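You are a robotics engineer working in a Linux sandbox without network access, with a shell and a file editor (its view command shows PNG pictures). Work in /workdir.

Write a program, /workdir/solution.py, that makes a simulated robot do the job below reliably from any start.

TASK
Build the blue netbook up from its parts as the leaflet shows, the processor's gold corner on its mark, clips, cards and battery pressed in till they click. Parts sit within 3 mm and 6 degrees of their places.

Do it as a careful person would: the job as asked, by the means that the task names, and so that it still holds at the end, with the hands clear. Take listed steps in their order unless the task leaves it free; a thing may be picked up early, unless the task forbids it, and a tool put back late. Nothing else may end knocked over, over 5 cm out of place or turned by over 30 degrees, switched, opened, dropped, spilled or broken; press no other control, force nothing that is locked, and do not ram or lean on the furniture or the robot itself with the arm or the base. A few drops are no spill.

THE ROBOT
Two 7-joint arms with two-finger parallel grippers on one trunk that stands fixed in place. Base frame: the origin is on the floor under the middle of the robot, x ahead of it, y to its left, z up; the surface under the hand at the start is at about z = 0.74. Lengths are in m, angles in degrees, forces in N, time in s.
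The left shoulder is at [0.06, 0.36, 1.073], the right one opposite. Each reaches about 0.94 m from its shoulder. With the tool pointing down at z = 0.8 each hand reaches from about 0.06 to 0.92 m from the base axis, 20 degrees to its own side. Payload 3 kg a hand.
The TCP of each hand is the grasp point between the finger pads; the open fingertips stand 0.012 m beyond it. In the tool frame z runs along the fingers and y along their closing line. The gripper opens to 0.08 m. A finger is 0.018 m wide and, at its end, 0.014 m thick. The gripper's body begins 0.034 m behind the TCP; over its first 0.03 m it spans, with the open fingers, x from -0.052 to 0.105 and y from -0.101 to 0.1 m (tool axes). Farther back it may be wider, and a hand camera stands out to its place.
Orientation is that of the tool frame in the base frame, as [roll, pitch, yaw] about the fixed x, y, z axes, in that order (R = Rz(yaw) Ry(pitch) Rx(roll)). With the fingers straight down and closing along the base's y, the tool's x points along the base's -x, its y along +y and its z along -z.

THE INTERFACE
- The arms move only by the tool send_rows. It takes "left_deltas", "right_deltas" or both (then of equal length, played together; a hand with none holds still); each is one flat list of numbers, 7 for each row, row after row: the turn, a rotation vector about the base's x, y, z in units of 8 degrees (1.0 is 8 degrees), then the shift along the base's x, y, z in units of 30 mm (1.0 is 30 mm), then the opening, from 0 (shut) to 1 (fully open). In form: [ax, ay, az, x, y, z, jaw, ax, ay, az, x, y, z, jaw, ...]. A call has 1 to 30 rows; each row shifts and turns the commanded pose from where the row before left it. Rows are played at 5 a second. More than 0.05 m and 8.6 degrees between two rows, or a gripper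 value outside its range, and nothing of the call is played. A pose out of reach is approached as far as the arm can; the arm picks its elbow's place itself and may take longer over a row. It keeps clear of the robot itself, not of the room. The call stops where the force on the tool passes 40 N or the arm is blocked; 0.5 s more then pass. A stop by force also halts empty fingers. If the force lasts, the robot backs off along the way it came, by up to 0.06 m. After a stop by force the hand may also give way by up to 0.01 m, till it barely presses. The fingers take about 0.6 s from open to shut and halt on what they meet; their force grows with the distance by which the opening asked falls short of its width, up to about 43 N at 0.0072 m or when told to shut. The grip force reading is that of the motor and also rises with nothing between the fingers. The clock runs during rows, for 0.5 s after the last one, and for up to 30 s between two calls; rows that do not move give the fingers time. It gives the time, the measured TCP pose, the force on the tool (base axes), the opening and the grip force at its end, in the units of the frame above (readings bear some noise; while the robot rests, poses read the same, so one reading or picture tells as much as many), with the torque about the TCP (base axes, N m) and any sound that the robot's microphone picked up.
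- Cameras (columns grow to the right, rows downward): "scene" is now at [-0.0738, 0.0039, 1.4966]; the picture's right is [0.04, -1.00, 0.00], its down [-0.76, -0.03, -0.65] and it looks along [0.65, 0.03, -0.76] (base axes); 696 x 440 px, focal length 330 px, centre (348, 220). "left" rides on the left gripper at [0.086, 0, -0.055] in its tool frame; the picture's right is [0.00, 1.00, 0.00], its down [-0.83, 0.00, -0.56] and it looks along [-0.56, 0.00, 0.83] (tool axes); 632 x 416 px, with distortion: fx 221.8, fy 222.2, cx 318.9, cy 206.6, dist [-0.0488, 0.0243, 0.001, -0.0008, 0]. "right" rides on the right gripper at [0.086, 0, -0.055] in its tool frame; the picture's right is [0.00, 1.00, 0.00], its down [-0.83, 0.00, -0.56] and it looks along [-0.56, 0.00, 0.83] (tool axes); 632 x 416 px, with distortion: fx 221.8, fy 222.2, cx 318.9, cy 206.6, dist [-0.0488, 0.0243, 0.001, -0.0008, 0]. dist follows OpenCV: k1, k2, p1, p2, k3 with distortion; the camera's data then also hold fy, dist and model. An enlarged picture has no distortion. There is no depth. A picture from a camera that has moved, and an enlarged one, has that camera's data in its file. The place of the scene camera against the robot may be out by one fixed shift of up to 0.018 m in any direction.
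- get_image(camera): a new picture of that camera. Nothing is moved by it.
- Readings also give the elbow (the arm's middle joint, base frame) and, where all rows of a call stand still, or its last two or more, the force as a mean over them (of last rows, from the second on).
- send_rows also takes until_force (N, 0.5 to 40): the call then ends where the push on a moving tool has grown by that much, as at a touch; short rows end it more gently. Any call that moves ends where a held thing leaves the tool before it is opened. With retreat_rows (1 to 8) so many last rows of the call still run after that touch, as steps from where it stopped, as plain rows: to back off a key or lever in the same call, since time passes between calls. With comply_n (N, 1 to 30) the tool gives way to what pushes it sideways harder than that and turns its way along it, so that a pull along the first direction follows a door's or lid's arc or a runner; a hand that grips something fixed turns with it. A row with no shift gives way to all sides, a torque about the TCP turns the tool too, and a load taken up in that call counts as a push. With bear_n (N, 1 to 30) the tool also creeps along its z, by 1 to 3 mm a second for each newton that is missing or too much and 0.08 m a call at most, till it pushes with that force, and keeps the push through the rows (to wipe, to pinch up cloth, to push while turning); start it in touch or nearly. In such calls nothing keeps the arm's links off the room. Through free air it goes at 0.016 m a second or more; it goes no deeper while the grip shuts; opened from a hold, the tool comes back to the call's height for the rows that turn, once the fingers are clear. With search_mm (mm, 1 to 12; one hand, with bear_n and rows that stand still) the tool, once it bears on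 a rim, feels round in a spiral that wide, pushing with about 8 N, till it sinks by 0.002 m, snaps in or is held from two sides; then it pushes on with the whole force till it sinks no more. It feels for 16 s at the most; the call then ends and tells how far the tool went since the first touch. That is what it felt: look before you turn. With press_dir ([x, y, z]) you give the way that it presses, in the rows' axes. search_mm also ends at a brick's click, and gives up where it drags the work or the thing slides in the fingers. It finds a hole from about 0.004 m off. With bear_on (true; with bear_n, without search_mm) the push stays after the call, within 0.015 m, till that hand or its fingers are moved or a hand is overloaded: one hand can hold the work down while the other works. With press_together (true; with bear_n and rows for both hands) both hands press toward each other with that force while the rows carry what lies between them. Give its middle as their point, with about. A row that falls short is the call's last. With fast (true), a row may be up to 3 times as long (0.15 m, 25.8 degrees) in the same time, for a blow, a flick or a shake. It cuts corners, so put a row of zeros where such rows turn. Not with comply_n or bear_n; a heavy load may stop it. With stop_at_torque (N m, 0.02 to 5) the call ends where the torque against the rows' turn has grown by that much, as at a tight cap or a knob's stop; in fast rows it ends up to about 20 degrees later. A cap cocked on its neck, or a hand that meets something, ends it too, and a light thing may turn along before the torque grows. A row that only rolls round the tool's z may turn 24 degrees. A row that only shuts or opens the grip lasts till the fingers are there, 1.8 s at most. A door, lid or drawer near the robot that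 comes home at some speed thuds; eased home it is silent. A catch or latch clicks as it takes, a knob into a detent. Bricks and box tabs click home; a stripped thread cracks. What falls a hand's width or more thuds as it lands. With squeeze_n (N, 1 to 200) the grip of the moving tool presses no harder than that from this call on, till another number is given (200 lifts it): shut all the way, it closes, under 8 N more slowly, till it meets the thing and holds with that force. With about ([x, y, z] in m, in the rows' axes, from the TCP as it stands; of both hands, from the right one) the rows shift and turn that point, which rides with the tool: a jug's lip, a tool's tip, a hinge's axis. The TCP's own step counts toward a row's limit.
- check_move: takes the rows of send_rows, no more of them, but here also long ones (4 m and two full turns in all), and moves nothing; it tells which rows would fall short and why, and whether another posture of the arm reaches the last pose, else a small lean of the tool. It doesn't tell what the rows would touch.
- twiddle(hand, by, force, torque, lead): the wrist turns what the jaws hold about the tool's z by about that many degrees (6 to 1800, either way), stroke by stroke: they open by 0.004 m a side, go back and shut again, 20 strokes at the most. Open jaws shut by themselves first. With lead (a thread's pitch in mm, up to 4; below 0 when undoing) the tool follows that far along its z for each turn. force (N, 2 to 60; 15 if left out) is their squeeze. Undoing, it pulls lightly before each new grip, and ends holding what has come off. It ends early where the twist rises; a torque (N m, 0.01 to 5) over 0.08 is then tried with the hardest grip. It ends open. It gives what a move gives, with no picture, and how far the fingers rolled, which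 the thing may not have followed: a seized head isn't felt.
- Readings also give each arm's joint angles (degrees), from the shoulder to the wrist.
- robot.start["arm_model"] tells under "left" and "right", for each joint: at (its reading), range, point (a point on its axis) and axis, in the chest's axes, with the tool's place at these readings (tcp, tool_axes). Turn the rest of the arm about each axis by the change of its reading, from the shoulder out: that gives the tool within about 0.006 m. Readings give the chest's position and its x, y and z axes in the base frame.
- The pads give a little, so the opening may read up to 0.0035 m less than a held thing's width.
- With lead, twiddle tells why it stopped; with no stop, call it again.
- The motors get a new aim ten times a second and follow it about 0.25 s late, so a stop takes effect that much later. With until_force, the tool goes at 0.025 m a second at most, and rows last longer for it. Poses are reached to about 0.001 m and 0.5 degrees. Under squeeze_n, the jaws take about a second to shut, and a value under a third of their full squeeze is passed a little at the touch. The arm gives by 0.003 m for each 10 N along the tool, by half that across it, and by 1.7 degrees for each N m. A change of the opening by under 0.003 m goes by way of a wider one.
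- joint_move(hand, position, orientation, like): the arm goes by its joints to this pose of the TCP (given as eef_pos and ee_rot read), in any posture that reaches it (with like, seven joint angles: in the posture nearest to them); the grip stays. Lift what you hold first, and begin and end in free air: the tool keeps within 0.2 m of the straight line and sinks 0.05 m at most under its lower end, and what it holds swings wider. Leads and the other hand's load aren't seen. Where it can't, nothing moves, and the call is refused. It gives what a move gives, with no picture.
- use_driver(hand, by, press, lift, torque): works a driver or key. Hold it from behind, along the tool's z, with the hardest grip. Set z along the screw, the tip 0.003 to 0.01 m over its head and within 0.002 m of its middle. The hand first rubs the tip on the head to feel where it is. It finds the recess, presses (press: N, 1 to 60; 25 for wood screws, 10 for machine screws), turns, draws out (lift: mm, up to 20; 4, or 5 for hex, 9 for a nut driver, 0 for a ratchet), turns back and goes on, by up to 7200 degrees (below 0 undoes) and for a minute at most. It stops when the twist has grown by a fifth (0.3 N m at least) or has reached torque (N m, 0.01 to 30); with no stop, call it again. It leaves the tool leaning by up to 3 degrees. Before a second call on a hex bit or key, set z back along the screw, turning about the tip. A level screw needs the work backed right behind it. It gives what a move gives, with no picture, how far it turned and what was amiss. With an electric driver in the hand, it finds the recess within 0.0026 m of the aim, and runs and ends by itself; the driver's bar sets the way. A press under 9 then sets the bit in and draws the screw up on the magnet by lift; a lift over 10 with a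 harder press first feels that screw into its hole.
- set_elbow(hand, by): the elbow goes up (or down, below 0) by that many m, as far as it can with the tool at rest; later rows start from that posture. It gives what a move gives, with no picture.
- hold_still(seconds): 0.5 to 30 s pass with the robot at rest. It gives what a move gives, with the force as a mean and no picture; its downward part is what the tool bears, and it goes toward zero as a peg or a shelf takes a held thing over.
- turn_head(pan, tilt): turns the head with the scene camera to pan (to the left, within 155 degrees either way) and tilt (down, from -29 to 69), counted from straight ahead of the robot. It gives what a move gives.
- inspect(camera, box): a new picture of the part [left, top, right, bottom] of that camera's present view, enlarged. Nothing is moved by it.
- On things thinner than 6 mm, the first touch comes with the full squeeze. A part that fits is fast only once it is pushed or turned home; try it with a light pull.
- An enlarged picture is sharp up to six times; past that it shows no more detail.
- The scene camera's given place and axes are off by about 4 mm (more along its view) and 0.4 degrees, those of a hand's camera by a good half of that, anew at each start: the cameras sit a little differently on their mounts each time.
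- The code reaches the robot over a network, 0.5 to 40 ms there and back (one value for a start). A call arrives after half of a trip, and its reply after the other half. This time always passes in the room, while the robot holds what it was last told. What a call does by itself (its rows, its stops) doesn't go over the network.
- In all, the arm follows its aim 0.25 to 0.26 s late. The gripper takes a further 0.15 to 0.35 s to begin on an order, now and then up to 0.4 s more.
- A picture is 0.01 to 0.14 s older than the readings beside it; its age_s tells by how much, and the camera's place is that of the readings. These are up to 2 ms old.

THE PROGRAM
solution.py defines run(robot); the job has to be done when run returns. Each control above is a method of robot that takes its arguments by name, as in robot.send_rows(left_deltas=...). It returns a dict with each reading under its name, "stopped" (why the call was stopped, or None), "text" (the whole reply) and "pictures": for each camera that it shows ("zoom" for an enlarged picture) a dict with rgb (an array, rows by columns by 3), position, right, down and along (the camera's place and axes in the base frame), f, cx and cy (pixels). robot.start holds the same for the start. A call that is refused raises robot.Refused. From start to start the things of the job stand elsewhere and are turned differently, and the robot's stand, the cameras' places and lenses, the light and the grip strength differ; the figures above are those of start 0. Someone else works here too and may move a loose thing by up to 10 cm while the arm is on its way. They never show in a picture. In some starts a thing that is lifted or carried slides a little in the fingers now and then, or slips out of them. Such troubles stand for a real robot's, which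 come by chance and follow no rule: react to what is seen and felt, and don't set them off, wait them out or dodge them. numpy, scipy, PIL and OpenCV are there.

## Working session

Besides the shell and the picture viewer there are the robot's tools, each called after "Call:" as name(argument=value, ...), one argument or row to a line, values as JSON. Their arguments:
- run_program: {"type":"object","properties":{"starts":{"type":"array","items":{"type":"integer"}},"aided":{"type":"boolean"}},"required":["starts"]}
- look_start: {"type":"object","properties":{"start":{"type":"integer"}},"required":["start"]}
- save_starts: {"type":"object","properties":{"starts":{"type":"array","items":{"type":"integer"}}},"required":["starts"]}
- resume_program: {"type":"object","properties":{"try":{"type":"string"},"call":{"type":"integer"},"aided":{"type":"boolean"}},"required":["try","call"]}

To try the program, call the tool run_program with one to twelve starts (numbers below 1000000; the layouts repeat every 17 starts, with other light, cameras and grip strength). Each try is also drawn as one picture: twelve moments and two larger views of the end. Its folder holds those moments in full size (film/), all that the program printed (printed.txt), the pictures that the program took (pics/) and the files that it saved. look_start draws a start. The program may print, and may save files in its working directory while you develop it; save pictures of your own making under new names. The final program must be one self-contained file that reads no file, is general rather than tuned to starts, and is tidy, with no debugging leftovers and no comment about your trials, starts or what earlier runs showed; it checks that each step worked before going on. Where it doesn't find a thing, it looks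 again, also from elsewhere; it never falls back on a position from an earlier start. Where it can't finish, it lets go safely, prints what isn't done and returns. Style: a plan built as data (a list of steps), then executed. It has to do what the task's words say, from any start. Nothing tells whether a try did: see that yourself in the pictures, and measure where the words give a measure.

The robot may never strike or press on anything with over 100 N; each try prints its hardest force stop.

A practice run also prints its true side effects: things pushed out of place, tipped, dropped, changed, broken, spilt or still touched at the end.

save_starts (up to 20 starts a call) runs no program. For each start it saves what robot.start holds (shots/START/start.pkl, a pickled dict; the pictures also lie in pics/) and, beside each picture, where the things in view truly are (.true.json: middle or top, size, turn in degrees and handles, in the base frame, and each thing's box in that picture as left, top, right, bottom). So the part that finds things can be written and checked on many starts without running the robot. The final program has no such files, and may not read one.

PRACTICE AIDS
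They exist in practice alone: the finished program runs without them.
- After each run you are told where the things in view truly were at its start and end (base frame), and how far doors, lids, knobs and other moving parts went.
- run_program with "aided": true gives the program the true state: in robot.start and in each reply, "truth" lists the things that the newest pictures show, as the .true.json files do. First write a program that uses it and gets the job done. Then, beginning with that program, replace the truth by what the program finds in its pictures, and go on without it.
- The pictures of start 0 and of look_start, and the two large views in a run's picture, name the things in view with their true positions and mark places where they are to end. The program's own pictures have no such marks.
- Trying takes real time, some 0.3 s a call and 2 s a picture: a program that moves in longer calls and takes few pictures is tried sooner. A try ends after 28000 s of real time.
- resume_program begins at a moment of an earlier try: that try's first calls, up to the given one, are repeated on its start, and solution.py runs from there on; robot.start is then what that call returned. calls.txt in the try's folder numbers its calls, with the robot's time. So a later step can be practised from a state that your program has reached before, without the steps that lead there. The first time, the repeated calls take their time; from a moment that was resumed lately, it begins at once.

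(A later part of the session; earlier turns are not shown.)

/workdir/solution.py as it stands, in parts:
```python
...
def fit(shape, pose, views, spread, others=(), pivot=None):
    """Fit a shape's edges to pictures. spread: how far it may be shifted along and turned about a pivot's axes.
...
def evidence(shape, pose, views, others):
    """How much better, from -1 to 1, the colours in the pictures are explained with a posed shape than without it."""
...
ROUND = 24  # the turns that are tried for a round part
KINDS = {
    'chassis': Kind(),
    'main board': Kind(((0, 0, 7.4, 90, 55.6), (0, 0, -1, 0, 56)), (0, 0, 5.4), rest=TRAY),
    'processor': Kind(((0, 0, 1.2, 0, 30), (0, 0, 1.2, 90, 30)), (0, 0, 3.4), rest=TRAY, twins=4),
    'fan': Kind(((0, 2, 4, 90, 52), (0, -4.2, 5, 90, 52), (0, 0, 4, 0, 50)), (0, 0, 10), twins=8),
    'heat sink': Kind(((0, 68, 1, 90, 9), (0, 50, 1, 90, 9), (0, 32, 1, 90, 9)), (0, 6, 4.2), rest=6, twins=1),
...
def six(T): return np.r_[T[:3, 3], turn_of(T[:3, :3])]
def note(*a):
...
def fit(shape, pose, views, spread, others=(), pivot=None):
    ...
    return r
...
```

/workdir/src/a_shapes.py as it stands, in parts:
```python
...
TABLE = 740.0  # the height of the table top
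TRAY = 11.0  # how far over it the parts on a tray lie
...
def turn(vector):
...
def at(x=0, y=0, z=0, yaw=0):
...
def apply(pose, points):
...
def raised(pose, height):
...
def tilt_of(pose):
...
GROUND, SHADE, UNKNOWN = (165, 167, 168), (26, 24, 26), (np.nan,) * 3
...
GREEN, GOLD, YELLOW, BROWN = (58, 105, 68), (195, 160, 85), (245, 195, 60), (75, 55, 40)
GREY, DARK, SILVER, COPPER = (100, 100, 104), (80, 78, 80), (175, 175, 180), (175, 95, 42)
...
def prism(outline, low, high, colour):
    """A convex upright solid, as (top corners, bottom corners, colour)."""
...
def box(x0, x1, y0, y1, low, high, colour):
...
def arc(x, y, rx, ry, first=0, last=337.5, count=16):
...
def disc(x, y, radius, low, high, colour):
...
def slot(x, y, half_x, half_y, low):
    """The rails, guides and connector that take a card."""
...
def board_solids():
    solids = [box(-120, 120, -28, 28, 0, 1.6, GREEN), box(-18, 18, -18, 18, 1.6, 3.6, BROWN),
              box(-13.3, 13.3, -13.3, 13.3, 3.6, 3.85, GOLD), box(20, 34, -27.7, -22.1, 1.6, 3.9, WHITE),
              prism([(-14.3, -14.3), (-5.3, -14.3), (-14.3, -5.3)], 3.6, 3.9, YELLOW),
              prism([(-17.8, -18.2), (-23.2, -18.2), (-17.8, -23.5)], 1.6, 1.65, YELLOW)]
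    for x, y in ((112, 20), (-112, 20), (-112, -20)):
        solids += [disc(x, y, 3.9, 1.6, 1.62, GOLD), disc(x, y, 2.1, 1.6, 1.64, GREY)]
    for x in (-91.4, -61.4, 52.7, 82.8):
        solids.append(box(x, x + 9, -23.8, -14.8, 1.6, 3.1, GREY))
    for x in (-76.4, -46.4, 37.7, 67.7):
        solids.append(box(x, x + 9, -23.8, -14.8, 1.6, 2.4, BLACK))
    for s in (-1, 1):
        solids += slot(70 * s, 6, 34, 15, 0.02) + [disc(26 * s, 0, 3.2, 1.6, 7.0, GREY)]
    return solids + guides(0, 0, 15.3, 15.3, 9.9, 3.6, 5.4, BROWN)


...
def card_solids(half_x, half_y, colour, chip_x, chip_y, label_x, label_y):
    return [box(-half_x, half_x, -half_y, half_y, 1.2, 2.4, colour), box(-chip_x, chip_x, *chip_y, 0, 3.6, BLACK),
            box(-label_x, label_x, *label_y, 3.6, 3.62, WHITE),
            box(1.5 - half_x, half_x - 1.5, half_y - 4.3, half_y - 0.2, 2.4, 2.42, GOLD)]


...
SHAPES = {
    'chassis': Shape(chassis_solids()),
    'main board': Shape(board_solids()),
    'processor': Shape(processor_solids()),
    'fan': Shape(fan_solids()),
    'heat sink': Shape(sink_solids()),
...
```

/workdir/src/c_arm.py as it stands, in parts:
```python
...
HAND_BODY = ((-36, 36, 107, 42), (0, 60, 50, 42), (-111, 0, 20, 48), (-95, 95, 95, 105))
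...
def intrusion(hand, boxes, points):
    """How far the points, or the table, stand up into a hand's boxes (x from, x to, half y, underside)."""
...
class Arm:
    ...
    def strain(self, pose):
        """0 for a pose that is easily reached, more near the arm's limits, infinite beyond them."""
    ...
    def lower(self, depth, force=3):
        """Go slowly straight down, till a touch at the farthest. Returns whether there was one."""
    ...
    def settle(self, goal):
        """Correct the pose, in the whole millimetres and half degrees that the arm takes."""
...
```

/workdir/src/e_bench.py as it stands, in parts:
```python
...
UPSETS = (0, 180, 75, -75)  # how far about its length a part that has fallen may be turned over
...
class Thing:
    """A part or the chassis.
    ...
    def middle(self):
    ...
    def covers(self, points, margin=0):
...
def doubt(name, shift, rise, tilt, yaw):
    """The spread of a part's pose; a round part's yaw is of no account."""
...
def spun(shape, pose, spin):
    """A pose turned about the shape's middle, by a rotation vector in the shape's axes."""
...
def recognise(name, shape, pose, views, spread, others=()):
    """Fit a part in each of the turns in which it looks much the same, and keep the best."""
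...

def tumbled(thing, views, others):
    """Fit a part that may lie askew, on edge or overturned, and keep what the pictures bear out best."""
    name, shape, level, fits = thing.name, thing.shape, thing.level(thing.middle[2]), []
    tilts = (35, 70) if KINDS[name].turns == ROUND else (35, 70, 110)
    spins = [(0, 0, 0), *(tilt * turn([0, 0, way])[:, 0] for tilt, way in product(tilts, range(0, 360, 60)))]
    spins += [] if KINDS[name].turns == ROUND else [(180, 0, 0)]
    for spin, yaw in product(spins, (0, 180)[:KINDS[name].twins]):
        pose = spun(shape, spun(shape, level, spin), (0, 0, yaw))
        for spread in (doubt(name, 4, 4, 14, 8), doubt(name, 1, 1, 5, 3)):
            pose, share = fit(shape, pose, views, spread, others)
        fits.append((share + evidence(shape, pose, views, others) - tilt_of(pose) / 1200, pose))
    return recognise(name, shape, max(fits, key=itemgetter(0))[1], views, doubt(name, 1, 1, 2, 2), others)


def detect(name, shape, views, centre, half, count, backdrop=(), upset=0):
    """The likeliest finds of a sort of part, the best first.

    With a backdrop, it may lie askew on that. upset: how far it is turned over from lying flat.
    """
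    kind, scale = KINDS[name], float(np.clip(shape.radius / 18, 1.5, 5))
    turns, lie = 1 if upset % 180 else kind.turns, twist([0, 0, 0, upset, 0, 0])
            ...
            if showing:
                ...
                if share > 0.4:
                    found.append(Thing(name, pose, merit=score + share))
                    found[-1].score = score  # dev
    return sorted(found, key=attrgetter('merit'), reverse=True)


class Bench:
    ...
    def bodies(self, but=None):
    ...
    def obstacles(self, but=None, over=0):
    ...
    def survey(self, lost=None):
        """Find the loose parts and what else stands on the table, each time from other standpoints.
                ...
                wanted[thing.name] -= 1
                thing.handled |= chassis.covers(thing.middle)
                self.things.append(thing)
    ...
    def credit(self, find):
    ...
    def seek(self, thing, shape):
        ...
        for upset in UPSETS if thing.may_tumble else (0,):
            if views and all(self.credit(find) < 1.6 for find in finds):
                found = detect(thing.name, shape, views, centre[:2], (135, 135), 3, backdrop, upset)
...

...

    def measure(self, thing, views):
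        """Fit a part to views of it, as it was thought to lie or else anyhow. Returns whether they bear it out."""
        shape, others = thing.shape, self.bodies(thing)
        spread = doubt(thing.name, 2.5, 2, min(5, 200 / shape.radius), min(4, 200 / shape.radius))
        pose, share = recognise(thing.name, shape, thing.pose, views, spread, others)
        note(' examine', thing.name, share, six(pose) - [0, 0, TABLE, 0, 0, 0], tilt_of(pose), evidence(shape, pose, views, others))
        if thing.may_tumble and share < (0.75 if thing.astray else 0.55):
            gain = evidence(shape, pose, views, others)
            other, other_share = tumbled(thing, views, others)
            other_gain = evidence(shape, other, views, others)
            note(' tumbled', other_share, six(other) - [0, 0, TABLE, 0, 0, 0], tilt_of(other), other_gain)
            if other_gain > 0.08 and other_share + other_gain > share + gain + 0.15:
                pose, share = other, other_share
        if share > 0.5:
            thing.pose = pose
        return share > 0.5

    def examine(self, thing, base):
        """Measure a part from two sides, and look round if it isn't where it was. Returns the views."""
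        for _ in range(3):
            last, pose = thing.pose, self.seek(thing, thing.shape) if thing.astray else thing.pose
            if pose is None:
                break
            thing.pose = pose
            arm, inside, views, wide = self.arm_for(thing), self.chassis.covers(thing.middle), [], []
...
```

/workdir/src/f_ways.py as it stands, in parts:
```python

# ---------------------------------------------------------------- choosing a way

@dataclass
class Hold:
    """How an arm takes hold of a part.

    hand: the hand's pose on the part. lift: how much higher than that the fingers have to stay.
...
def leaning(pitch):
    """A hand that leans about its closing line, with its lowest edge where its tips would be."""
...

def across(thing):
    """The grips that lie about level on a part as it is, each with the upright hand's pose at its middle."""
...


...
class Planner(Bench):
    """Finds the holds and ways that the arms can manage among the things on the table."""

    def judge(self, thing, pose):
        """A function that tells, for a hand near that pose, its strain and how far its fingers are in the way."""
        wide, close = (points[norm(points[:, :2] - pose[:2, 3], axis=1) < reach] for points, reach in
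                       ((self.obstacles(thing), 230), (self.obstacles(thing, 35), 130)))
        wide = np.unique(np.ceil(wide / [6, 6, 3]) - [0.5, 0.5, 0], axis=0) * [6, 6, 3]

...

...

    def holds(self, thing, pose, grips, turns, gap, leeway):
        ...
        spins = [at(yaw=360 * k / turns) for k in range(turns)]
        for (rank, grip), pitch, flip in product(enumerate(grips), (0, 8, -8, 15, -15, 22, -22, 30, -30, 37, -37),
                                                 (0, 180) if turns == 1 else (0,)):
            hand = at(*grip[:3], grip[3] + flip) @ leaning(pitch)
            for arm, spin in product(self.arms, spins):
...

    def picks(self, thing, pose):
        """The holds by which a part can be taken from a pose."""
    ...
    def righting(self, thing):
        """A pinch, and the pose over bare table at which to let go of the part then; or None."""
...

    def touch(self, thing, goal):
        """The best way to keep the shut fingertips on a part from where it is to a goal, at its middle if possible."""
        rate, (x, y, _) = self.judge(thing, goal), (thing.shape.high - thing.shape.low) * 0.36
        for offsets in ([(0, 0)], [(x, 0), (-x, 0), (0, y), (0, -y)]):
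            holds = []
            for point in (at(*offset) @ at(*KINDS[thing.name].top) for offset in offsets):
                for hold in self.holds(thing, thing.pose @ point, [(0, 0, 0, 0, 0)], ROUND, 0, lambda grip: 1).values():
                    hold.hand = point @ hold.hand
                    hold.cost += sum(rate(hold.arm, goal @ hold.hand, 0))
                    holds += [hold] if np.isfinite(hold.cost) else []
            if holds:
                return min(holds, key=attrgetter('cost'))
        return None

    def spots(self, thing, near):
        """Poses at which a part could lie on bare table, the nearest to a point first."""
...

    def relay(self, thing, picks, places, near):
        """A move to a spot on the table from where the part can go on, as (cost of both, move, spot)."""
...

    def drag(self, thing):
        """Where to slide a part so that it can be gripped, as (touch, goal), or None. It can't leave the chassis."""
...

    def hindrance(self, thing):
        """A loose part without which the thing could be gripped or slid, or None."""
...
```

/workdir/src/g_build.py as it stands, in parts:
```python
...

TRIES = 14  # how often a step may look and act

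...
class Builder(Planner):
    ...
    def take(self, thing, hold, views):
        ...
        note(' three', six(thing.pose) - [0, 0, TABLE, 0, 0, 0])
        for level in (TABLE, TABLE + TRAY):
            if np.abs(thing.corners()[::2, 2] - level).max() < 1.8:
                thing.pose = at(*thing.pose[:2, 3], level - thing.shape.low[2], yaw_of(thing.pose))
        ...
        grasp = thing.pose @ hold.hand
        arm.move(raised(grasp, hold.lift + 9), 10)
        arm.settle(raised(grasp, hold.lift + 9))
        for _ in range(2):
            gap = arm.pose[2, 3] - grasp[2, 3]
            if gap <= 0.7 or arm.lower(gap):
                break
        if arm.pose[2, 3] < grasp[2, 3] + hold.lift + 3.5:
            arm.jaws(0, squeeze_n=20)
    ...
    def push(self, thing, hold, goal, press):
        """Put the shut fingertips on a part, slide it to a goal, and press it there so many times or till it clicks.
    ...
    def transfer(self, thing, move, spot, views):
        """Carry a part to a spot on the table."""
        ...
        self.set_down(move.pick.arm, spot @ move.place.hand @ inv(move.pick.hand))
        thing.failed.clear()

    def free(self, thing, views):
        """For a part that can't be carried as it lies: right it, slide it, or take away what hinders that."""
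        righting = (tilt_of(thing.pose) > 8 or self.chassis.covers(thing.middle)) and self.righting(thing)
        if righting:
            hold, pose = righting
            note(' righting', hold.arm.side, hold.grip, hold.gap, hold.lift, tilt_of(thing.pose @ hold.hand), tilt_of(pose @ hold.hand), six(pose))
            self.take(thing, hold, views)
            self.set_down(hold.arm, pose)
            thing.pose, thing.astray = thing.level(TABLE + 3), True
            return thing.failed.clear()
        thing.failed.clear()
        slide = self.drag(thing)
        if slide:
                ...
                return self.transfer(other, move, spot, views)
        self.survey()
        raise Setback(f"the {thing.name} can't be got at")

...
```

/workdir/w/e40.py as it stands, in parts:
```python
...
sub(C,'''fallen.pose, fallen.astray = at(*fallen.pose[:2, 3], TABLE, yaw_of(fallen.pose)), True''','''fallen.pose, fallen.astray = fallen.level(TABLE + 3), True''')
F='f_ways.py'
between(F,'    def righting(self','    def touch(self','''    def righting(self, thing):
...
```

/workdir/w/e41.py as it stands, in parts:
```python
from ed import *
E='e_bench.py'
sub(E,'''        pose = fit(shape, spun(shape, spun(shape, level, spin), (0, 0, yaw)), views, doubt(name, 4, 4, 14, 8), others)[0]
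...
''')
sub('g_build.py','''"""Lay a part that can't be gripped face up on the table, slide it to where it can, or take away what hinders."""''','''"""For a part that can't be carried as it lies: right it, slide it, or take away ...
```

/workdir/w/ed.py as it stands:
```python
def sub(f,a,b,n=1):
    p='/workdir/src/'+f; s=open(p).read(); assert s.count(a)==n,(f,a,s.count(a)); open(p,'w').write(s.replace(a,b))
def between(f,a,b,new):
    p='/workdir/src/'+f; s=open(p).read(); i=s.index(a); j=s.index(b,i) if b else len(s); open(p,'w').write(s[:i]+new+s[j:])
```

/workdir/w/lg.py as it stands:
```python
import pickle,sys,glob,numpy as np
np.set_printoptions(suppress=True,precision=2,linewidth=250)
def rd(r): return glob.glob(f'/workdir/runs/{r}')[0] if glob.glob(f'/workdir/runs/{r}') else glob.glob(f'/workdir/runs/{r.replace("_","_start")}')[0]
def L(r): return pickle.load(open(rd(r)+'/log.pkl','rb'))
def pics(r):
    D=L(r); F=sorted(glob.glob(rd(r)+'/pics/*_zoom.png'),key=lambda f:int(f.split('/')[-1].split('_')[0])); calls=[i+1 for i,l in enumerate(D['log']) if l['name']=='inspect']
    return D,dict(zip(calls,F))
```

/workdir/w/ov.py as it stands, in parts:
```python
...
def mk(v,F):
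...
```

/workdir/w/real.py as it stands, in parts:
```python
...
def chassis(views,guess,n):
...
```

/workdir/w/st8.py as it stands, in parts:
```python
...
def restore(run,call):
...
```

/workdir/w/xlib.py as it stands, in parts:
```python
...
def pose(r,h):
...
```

View /workdir/w/a.png

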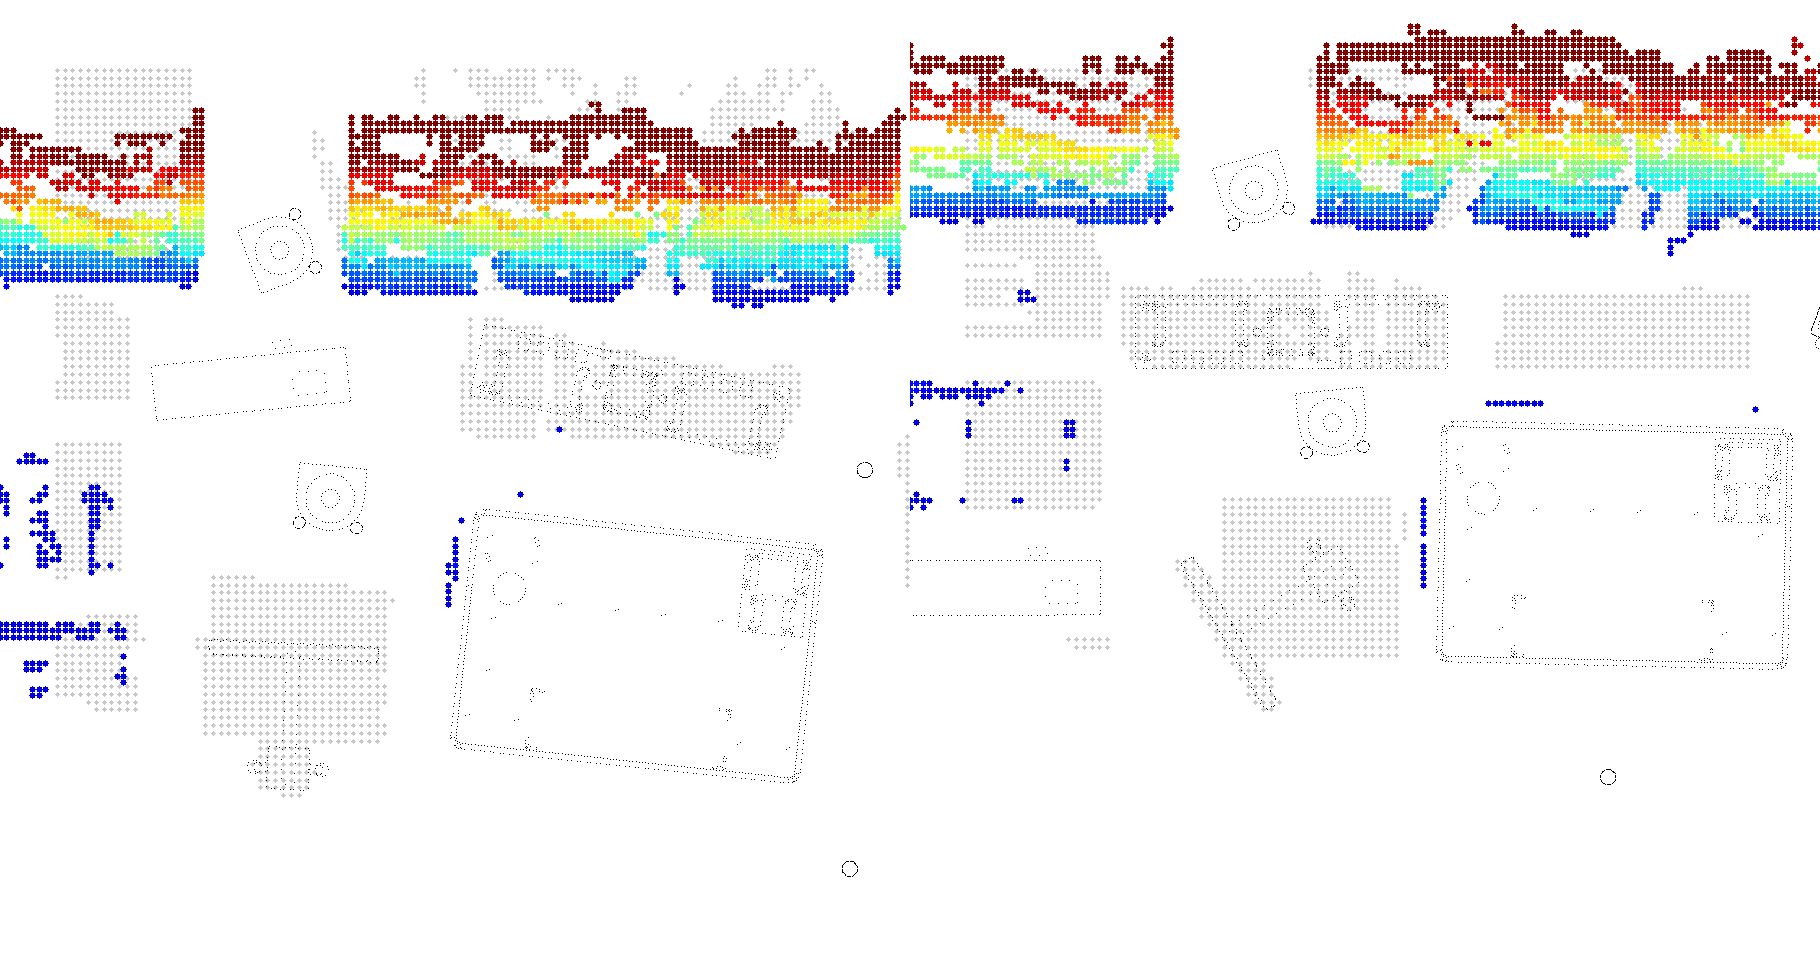

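```bash
cd /workdir/w && cat > e42.py <<'EOF'
from ed import *
between('c_arm.py','def intrusion(','class Arm:','''def intrusion(hand, boxes, points):
    """How far a hand has to rise for its boxes (x from, x to, half y, underside) to be over the table and the points."""
    up = hand[2, :3] + 1e-9
    x, y, z = (apply(inv(hand), points) / up).T
    rise = TABLE - apply(hand, [(a, b, low) for *ends, half, low in boxes for a in ends for b in (-half, half)])[:, 2].min()
    for *ends, half, low in boxes:
        (near, far), side = sorted(ends / up[0]), abs(half / up[1])
        leave = np.minimum(np.minimum(x - near, y + side), z - low / up[2])
        rise = leave[leave > np.maximum(x - far, y - side)].max(initial=rise)
    return rise


''')
EOF
python3 e42.py; cat > t41.py <<'EOF'
from st8 import *
for r in ('025_8','025_2'):
    b=restore(r,80); t=max((t for t in b.things if t.name=='fan'),key=lambda t:t.middle[0]); arm=b.arms[0]
    P=b.obstacles(t); wide=P[norm(P[:,:2]-t.pose[:2,3],axis=1)<230]; wide=np.unique(np.ceil(wide/[6,6,3])-[.5,.5,0],axis=0)*[6,6,3]
    print(r,t.middle.round(),len(wide))
    for off in (0,-15):
      for pitch in (30,37,45,52,60):
        row=[]
        for sg in (1,-1):
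            best=(np.inf,)
            for yaw in range(0,360,15):
                H=at(t.middle[0]+off,t.middle[1],750,yaw)@leaning(sg*pitch)
                if np.isfinite(arm.strain(H)): best=min(best,(round(intrusion(H,HAND_BODY,wide),1),yaw,round(arm.strain(H),1)))
            row.append(best)
        print('  off',off,'pitch',pitch,row)
    t0=time.time(); print(' picks',len(b.picks(t,t.pose)),'touch',b.touch(t,t.pose) is not None,'%.1fs'%(time.time()-t0)); t0=time.time()
    o=b.hindrance(t); print(' hindrance',o and o.name,'%.1fs'%(time.time()-t0))
EOF
OMP_NUM_THREADS=1 python3 t41.py
```

```text
025_8 [858. 384. 745.] 3473
  off 0 pitch 30 [(np.float64(73.7), 180, np.float64(0.3)), (np.float64(73.7), 0, 0.0)]
  off 0 pitch 37 [(np.float64(50.4), 180, np.float64(0.3)), (np.float64(50.4), 0, 0.0)]
  off 0 pitch 45 [(np.float64(44.2), 180, np.float64(0.3)), (np.float64(44.2), 0, 0.0)]
  off 0 pitch 52 [(np.float64(17.2), 180, np.float64(0.3)), (np.float64(48.3), 0, 0.0)]
  off 0 pitch 60 [(np.float64(19.6), 180, np.float64(0.3)), (np.float64(63.4), 0, 0.0)]
  off -15 pitch 30 [(np.float64(45.4), 180, np.float64(0.3)), (np.float64(45.4), 0, 0.0)]
  off -15 pitch 37 [(np.float64(16.6), 180, np.float64(0.3)), (np.float64(20.0), 0, 0.0)]
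  off -15 pitch 45 [(np.float64(5.2), 180, np.float64(0.3)), (np.float64(37.6), 0, 0.0)]
  off -15 pitch 52 [(np.float64(14.1), 180, np.float64(0.3)), (np.float64(50.3), 15, 0.0)]
  off -15 pitch 60 [(np.float64(21.3), 180, np.float64(0.3)), (np.float64(62.9), 0, 0.0)]
 picks 0 touch False 0.6s
 hindrance None 6.9s
025_2 [903. 335. 745.] 3523
  off 0 pitch 30 [(np.float64(55.8), 180, np.float64(1.0)), (np.float64(55.8), 0, np.float64(0.8))]
  off 0 pitch 37 [(np.float64(51.7), 180, np.float64(0.5)), (np.float64(51.7), 0, np.float64(0.3))]
  off 0 pitch 45 [(np.float64(45.0), 180, np.float64(0.2)), (np.float64(45.8), 0, np.float64(0.0))]
  off 0 pitch 52 [(np.float64(8.4), 180, np.float64(0.2)), (np.float64(56.8), 345, 0.0)]
  off 0 pitch 60 [(np.float64(25.7), 180, np.float64(0.4)), (np.float64(68.9), 345, np.float64(0.0))]
  off -15 pitch 30 [(np.float64(47.1), 180, np.float64(0.3)), (np.float64(47.1), 0, np.float64(0.1))]
  off -15 pitch 37 [(np.float64(3.3), 180, np.float64(0.2)), (np.float64(31.9), 0, 0.0)]
  off -15 pitch 45 [(np.float64(12.7), 180, np.float64(0.2)), (np.float64(44.4), 345, 0.0)]
  off -15 pitch 52 [(np.float64(20.1), 180, np.float64(0.2)), (np.float64(57.3), 0, 0.0)]
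  off -15 pitch 60 [(np.float64(28.2), 180, np.float64(0.2)), (np.float64(70.3), 345, 0.0)]
 picks 0 touch False 0.4s
 hindrance None 1.2s
```

```bash
cd /workdir/w && python3 ov.py 025_2 791 795 p785 025_11 545 p349
```

```text
(no output)
```

View /workdir/w/a.png

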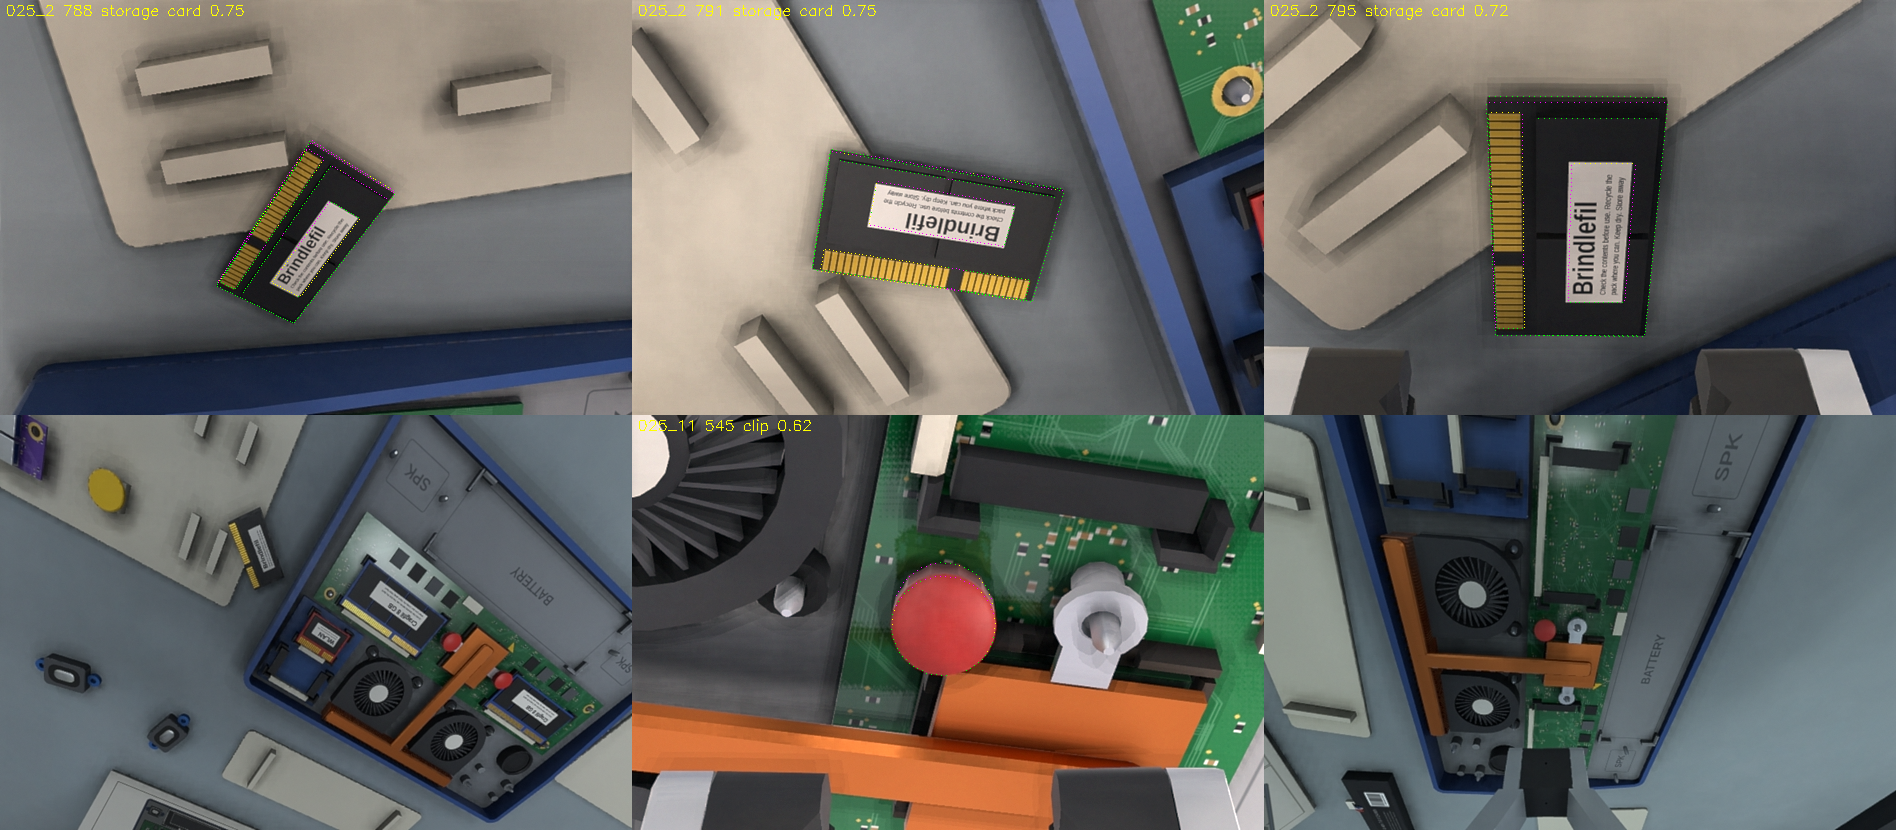

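```bash
cd /workdir/w && cat > e43.py <<'EOF'
from ed import *
A,C,E,F,G='a_shapes.py','c_arm.py','e_bench.py','f_ways.py','g_build.py'
sub(A,'''        solids += slot(70 * s, 6, 34, 15, 0.02) + [disc(26 * s, 0, 3.2, 1.6, 7.0, GREY)]
''','''        solids += slot(70 * s, 6, 34, 15, 0.02) + [disc(26 * s, 0, 3.2, 1.6, 7.0, GREY)]
        solids.append(prism(arc(26 * s, 0, 1.7, 1.7, 0, 300, 6), 7, 13, UNKNOWN))
''')
sub(A,'''            box(1.5 - half_x, half_x - 1.5, half_y - 4.3, half_y - 0.2, 2.4, 2.42, GOLD)]''',
'''            *(box(1.5 - half_x, half_x - 1.5, half_y - 4.3, half_y - 0.2, z, z + 0.02, GOLD) for z in (1.18, 2.4))]''')
sub(C,'''    """How far a hand has to rise for its boxes (x from, x to, half y, underside) to be over the table and the points."""
    up = hand[2, :3] + 1e-9
    x, y, z = (apply(inv(hand), points) / up).T
    rise = TABLE - apply(hand, [(a, b, low) for *ends, half, low in boxes for a in ends for b in (-half, half)])[:, 2].min()
''','''    """How far a hand must rise for its boxes (x from, x to, half y, underside) to be over the table and the points."""
    corners = [(x, y, low) for *ends, half, low in boxes for x in ends for y in (-half, half)]
    up, rise = hand[2, :3] + 1e-9, TABLE - apply(hand, corners)[:, 2].min()
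    x, y, z = (apply(inv(hand), points) / up).T
''')
# finds among other things are also judged by their colours
sub(E,'''                    found.append(Thing(name, pose, merit=score + share))
''','''                    gain = evidence(shape, pose, showing[:2], backdrop) if backdrop else 0
                    found.append(Thing(name, pose, merit=score + share + gain))
''')
sub(E,'all(self.credit(find) < 1.6 for find in finds)','all(self.credit(find) < 2 for find in finds)')
sub(E,'thing.handled |= chassis.covers(thing.middle)','thing.handled |= thing.name == lost')
between(E,'def tumbled(','def detect(','''def tumbles(thing, views, others):
    """Fits of a part as it might lie askew or on edge."""
    name, shape, level = thing.name, thing.shape, thing.level(thing.middle[2])
    tilts = (35, 70) if KINDS[name].turns == ROUND else (35, 70, 110)
    for tilt, way, yaw in product(tilts, range(0, 360, 60), (0, 180)[:KINDS[name].twins]):
        pose = spun(shape, spun(shape, level, tilt * turn([0, 0, way])[:, 0]), (0, 0, yaw))
        pose = fit(shape, pose, views, doubt(name, 4, 4, 14, 8), others)[0]
        yield fit(shape, pose, views, doubt(name, 1, 1, 5, 3), others)


''')
between(E,'    def measure(self','    def examine(self','''    def measure(self, thing, views):
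        """Fit a part to views of it, as it was thought to lie or else anyhow. Returns whether they bear it out."""
        name, shape, others = thing.name, thing.shape, self.bodies(thing)
        spread = doubt(name, 2.5, 2, min(5, 200 / shape.radius), min(4, 200 / shape.radius))

        def worth(fitted):
            return fitted[1] + evidence(shape, fitted[0], views, others) - min(tilt_of(fitted[0]), 60) / 400

        pose, share = best = recognise(name, shape, thing.pose, views, spread, others)
        note(' examine', name, share, six(pose) - [0, 0, TABLE, 0, 0, 0], tilt_of(pose), evidence(shape, pose, views, others))
        if thing.may_tumble:
            if KINDS[name].turns != ROUND:
                best = max(best, recognise(name, shape, spun(shape, pose, (180, 0, 0)), views, spread, others), key=worth)
            if best[1] < 0.55 or (thing.astray and worth(best) < 1.1):
                pose = max(tumbles(thing, views, others), key=worth)[0]
                best = max(best, recognise(name, shape, pose, views, doubt(name, 1, 1, 2, 2), others), key=worth)
            if best[1] != share:  # dev
                note(' tumbled', best[1], six(best[0]) - [0, 0, TABLE, 0, 0, 0], tilt_of(best[0]), worth(best))
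        if best[1] < 0.5 or (tilt_of(best[0]) > 40 and worth(best) < 0.75):
            return False
        thing.pose = best[0]
        return True

''')
sub(F,'''        wide = np.unique(np.ceil(wide''','''        close = close[norm(close[:, :2] - pose[:2, 3], axis=1) > 2.5]  # a pin in the part's own hole is no hindrance
        wide = np.unique(np.ceil(wide''')
sub(F,'''        for (rank, grip), pitch, flip in product(enumerate(grips), (0, 8, -8, 15, -15, 22, -22, 30, -30, 37, -37),
                                                 (0, 180) if turns == 1 else (0,)):
''','''        for (rank, grip), pitch, flip in product(enumerate(grips), PITCHES, (0, 180) if turns == 1 else (0,)):
''')
sub(F,'''# ---------------------------------------------------------------- choosing a way

''','''# ---------------------------------------------------------------- choosing a way

PITCHES = (0, 8, -8, 15, -15, 22, -22, 30, -30, 37, -37, 42, -42)  # how far a hand may lean about its closing line


''')
sub(F,'''def across(thing):''','''def touch_points(thing):
    """Where fingertips could rest on a part, as frames on it: first its middle or its crest, then round its edge."""
    top, points = np.array(KINDS[thing.name].top), thing.shape.surface
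    if tilt_of(thing.pose) > 20:
        points = apply(thing.pose, points)
        return [[inv(thing.pose) @ at(*points[points[:, 2] > points[:, 2].max() - 1].mean(0))]]
    face = points[np.abs(points[:, 2] - top[2]) < 2]
    rim = [face[(face @ turn([0, 0, heading])[:, 0] + face[:, 2]).argmax()] for heading in range(0, 360, 45)]
    return [[at(*top)], [at(*point + 3.5 * (top - point) / norm(top - point)) for point in rim]]


def across(thing):''')
between(F,'    def touch(self','    def spots(self','''    def touch(self, thing, goal):
        """The best way to keep the shut fingertips on a part from where it is to a goal, at its middle if possible."""
        rate = self.judge(thing, goal)
        for points in touch_points(thing):
            holds = []
            for point in points:
                for hold in self.holds(thing, thing.pose @ point, [(0, 0, 0, 0, 0)], ROUND, 0, lambda grip: 1).values():
                    hold.hand = point @ hold.hand
                    hold.cost += sum(rate(hold.arm, goal @ hold.hand, 0))
                    holds += [hold] if np.isfinite(hold.cost) else []
            if holds:
                return min(holds, key=attrgetter('cost'))
        return None

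''')
between(F,'    def drag(self',None,'''    def pick_cost(self, thing, pose):
        return min((hold.cost for hold in self.picks(thing, pose).values()), default=np.inf)

    def slide(self, thing, options):
        """The first of some goals, as (cost, goal), to which a part can be slid, as (touch, goal); or None."""
        for cost, goal in sorted(options, key=itemgetter(0))[:8]:
            hold = np.isfinite(cost) and self.touch(thing, goal)
            if hold:
                return hold, goal
        return None

    def within_bounds(self, thing, pose):
        """Whether a part can slide to a pose without crossing the rim of the chassis."""
        points = apply(pose, thing.shape.points)
        if self.chassis.covers(thing.middle):
            return self.chassis.covers(points, -5).all()
        return not self.chassis.covers(points).any()

    def drag(self, thing):
        """A slide over clear ground to where a part can be gripped, or None."""
        points = self.obstacles(thing, 35)
        points = np.vstack([self.marks[:0 if thing.pose[2, 3] > TABLE + 5 else None],
                            points[points[:, 2] > thing.corners()[:, 2].min() + 1]])
        points, options = points[~thing.covers(points, 14)], []
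        for heading in range(0, 360, 30):
            way = [at(*turn([0, 0, heading])[:, 0] * distance) @ thing.pose for distance in range(20, 180, 20)]
            way = takewhile(lambda pose: not Thing(thing.name, pose).covers(points, 3).any(), way)
            way = [pose for pose in way if self.within_bounds(thing, pose)]
            for count, (nearly, goal) in enumerate(zip(way, way[1:])):
                if self.picks(thing, nearly):
                    cost = self.pick_cost(thing, goal)
                    options.append((cost + count / 2, goal))
                    if cost < 1:
                        break
        return self.slide(thing, options)

    def nudge(self, thing):
        """A short slide, over low things if need be, to where a part has more room; or None."""
        points, bottom, options = self.obstacles(thing, 35), apply(thing.pose, thing.shape.points)[:, 2].min(), []
        for heading, distance in product(range(0, 360, 30), (18, 30, 45)):
            shift = at(*turn([0, 0, heading])[:, 0] * distance)
            there = Thing(thing.name, shift @ thing.level(TABLE + thing.shape.middle[2]))
            rest = points[there.covers(points), 2].max(initial=TABLE)
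            if rest < bottom + 8 and self.within_bounds(thing, shift @ thing.pose):
                cost = self.pick_cost(thing, raised(there.pose, rest - TABLE)) + max(0, rest - bottom) / 2
                cost += 8 * there.covers(self.marks, 20).sum() / there.covers(self.marks, 200).size ** 0.5
                options.append((cost + distance / 15 + 4 * self.random.random(), shift @ thing.pose))
        return self.slide(thing, options)

    def hindrance(self, thing):
        """A loose part without which the thing could be gripped or slid, or None."""
        loose = [other for other in self.things if other is not thing and not other.built_in]
        for other in sorted(loose, key=lambda other: norm(other.corners()[:, :2] - thing.middle[:2], axis=1).min())[:3]:
            self.things.remove(other)
            helps = self.picks(thing, thing.pose) or self.drag(thing)
            self.things.append(other)
            if helps:
                return other
        return None
''')
sub(F,'''                cost += 8 * there.covers(self.marks, 20).sum() / there.covers(self.marks, 200).size ** 0.5
                options.append((cost + distance / 15 + 4 * self.random.random(), shift @ thing.pose))
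''','''                cost += there.covers(self.marks, 20).sum() / 8 + distance / 15 + self.random.uniform(0, 4)
                options.append((cost, shift @ thing.pose))
''')
sub(F,'''    """Finds the holds and ways that the arms can manage among the things on the table."""
''','''    """Finds the holds and ways that the arms can manage among the things on the table."""

    random = np.random.default_rng(0)  # so that a nudge that did nothing isn't repeated
''')
sub(G,'''        for level in (TABLE, TABLE + TRAY):
''','''        for level in (TABLE, TABLE + TRAY) if tilt_of(thing.pose) < 20 else ():
''')
sub(G,'''        arm.move(raised(grasp, hold.lift + 9), 10)
        arm.settle(raised(grasp, hold.lift + 9))
        for _ in range(2):
            gap = arm.pose[2, 3] - grasp[2, 3]
            if gap <= 0.7 or arm.lower(gap):
                break
''','''        if not arm.move(raised(grasp, hold.lift + 9), 5, until_force=8):
            arm.settle(raised(grasp, hold.lift + 9))
            for _ in range(2):
                gap = arm.pose[2, 3] - grasp[2, 3]
                if gap <= 0.7 or arm.lower(gap):
                    break
''')
between(G,'        thing.failed.clear()\n        slide = self.drag','        self.survey()\n','''        thing.failed.clear()
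        slide = self.drag(thing)
        other = not slide and not self.picks(thing, thing.pose) and self.hindrance(thing)
        if other:
            views, picks = self.examine(other, self.chassis), self.picks(other, other.pose)
            _, move, spot = self.relay(other, picks, picks, np.array([400, other.middle[1] / 2]))
            if move:
                return self.transfer(other, move, spot, views)
        note(' drag' if slide else ' nudge')
        slide = slide or (thing.handled and self.nudge(thing))
        if slide:
            note(' slide', slide[0].arm.side, tilt_of(thing.pose @ slide[0].hand), (slide[1] - thing.pose)[:3, 3])
            return self.push(thing, *slide, 0)
''')
sub(G,'TRIES = 14','TRIES = 20')
EOF
python3 e43.py && cd .. && ./final.sh; awk 'length>120{print FILENAME": "FNR": "$0}' solution.py; cd w; OMP_NUM_THREADS=1 python3 t41.py | grep -v off
```

```text
1710 lines; longest 122 ; note/six: []
unused in measure {'share'}
undefined set()
solution.py: 1147:                 best = max(best, recognise(name, shape, spun(shape, pose, (180, 0, 0)), views, spread, others), key=worth)
025_8 [858. 384. 745.] 3473
 picks 0 touch True 0.7s
 hindrance battery 2.2s
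025_2 [903. 335. 745.] 3526
 picks 0 touch True 0.5s
 hindrance None 0.8s
```

```bash
cd /workdir/w && cat > e44.py <<'EOF'
from ed import *
E='e_bench.py'
sub(E,'''        pose, share = best = recognise(name, shape, thing.pose, views, spread, others)
''','''        best = recognise(name, shape, thing.pose, views, spread, others)
        pose, share = best  # dev
''')
sub(E,'''                best = max(best, recognise(name, shape, spun(shape, pose, (180, 0, 0)), views, spread, others), key=worth)
''','''                pose = spun(shape, best[0], (180, 0, 0))
                best = max(best, recognise(name, shape, pose, views, spread, others), key=worth)
''')
EOF
python3 e44.py; (OMP_NUM_THREADS=1 python3 replay.py 025_5 80 & OMP_NUM_THREADS=1 python3 replay.py 025_11 80; wait) 2>&1 | tail -2 | cut -c1-100
cat > t42.py <<'EOF'
from st8 import *
from lg import pics
from ov import mk
def at_call(run,call,name):
    b=restore(run,80); D,F=pics(run); fs=[f for f in D['fits'] if f['call']==call and f['name']==name and f['others']]; f=max(fs,key=lambda f:f['share'])
    b.things=[Thing(n,p) for n,p in f['others']]; b.chassis=next(t for t in b.things if t.name=='chassis')
    for t in b.things: t.built_in=bool(b.chassis.covers(t.middle))
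    t=Thing(name,f['pose'],handled=True); b.things.append(t); t.start=f['start']; return b,t,[mk(v,F) for v in f['views']],D,F
def sh(s,t): return s and ((s[1]-t.pose)[:2,3].round(),(inv(b.chassis.pose)@s[1])[:2,3].round(),round(tilt_of(t.pose@s[0].hand)))
if __name__=='__main__':
  for run,call,name in (('025_2',791,'storage card'),('025_11',416,'clip'),('025_5',434,'clip'),('025_2',1181,'speaker')):
    b,t,V,D,F=at_call(run,call,name); t0=time.time(); P=b.picks(t,t.pose) if tilt_of(t.pose)<60 else {}
    print(run,name,(inv(b.chassis.pose)@t.pose)[:3,3].round(),'picks',sorted((round(h.cost,1),h.grip[3],round(tilt_of(t.pose@h.hand)),round(h.lift,1)) for h in P.values())[:4])
    r=b.righting(t); print('  righting',r and (r[0].grip,r[0].lift,tilt_of(t.pose@r[0].hand)),'%.0fs'%(time.time()-t0))
    print('  drag',sh(b.drag(t),t),'%.0fs'%(time.time()-t0))
    for _ in range(2): print('  nudge',sh(b.nudge(t),t),'%.0fs'%(time.time()-t0))
EOF
OMP_NUM_THREADS=1 python3 t42.py
```

```text
10281 5464 ['chassis', 'clock cell', 'clip', 'clip', 'memory module', 'memory module', 'wireless car
9068 6643 ['chassis', 'clip', 'clip', 'clock cell', 'memory module', 'memory module', 'heat sink', '
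025_2 storage card [166.  15.   3.] picks [(np.float64(0.3), 0, 5, 0), (np.float64(0.3), 0, 5, 0), (np.float64(0.3), 0, 7, np.float64(0.1)), (np.float64(0.3), 0, 7, np.float64(0.1))]
  righting ((0, 0, 0.3, 0, 22), np.float64(0.5365479299071012), np.float64(4.5672237669513045)) 2s
  drag None 2s
  nudge (array([45.,  0.]), array([165.,  60.]), 1) 4s
  nudge (array([18.,  0.]), array([166.,  33.]), 1) 7s
025_11 clip [20.  8. 15.] picks []
  righting None 1s
  drag None 1s
  nudge (array([-39., -23.]), array([ 40., -33.]), 0) 15s
  nudge (array([16.,  9.]), array([12., 24.]), 0) 29s
025_5 clip [-45. 100.  -0.] picks []
  righting None 1s
  drag (array([-20., -35.]), array([-16., 128.]), 3) 11s
  nudge (array([ -9., -16.]), array([-32., 113.]), 3) 29s
  nudge (array([  0., -18.]), array([-40., 118.]), 3) 45s
025_2 speaker [ -58. -144.   10.] picks []
  righting ((0, 0, 4.5, 0, 22), 0, np.float64(23.00066380905576)) 7s
  drag None 10s
  nudge (array([  0., -18.]), array([ -40., -144.]), 0) 13s
  nudge (array([16.,  9.]), array([ -68., -128.]), 0) 16s
```

```bash
cd /workdir/w && cat > t43.py <<'EOF'
from t42 import *
import multiprocessing as mp
def job(a):
    run,call,name,centre=a; out=[]
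    D,F=pics(run); fs=[f for f in D['fits'] if f['call']==call and f['name']==name]; vs={v['call']:v for f in fs for v in f['views']}; V=[mk(v,F) for v in vs.values()]
    g=next(f for f in D['fits'] if f['call']>call and f['name']==name and f['others']); B=[(SHAPES[n],p) for n,p in g['others']]
    for up in UPSETS:
        t0=time.time(); R=detect(name,SHAPES[name],V,centre,(135,135),3,B,up)
        out.append('%s %d %4d %.0fs '%(run,call,up,time.time()-t0)+' | '.join('%.2f (%.2f) %s t%d'%(f.merit,f.score,f.middle.round(),tilt_of(f.pose)) for f in R[:3]))
    return '\n'.join(out)
if __name__=='__main__':
    with mp.Pool(2) as p:
        for r in p.imap(job,[('025_8',836,'storage card',(608,3)),('025_2',785,'storage card',(677,-63)),('025_2',1175,'speaker',(569,166))]): print(r)
EOF
OMP_NUM_THREADS=1 python3 t43.py
```

```text
025_8 836    0 16s 1.26 (0.60) [545.  32. 746.] t9 | 1.19 (0.62) [526.  44. 746.] t3 | 1.10 (0.53) [517.  59. 749.] t6
025_8 836  180 13s 2.61 (0.89) [621. -72. 742.] t179 | 2.60 (0.89) [621. -72. 742.] t179 | 2.57 (0.86) [621. -72. 742.] t179
025_8 836   75 16s 1.56 (0.78) [643. 118. 758.] t107 | 1.53 (0.76) [648. 114. 754.] t87 | 1.52 (0.78) [646.  95. 745.] t101
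025_8 836  -75 17s 1.57 (0.78) [651. 140. 748.] t87 | 1.55 (0.78) [645.  93. 746.] t85 | 1.53 (0.77) [651. 143. 747.] t83
025_2 785    0 17s 2.23 (0.81) [ 644. -107.  745.] t5 | 2.22 (0.80) [ 644. -107.  745.] t5 | 2.17 (0.75) [ 644. -107.  745.] t5
025_2 785  180 19s 1.86 (0.68) [684.  61. 745.] t134 | 1.78 (0.68) [666.  49. 765.] t131 | 1.70 (0.69) [671.  43. 775.] t130
025_2 785   75 16s 1.83 (0.75) [683. -70. 751.] t82 | 1.83 (0.76) [668. -70. 752.] t82 | 1.66 (0.76) [687.  49. 764.] t110
025_2 785  -75 14s 1.78 (0.74) [687. -70. 752.] t81 | 1.65 (0.80) [687.  44. 773.] t69 | 1.63 (0.75) [660.  52. 760.] t69
025_2 1175    0 8s 1.51 (0.58) [491. 123. 749.] t4 | 1.49 (0.55) [491. 123. 748.] t5
025_2 1175  180 6s 2.22 (0.69) [491. 122. 745.] t179 | 2.18 (0.65) [491. 122. 745.] t179
025_2 1175   75 8s 1.62 (0.66) [663.  65. 749.] t62 | 1.42 (0.66) [667.  80. 775.] t57 | 1.13 (0.68) [686.  50. 767.] t72
025_2 1175  -75 9s 1.13 (0.68) [685.  51. 768.] t72 | 1.13 (0.67) [687.  47. 762.] t71 | 1.01 (0.66) [664.  57. 778.] t77
```

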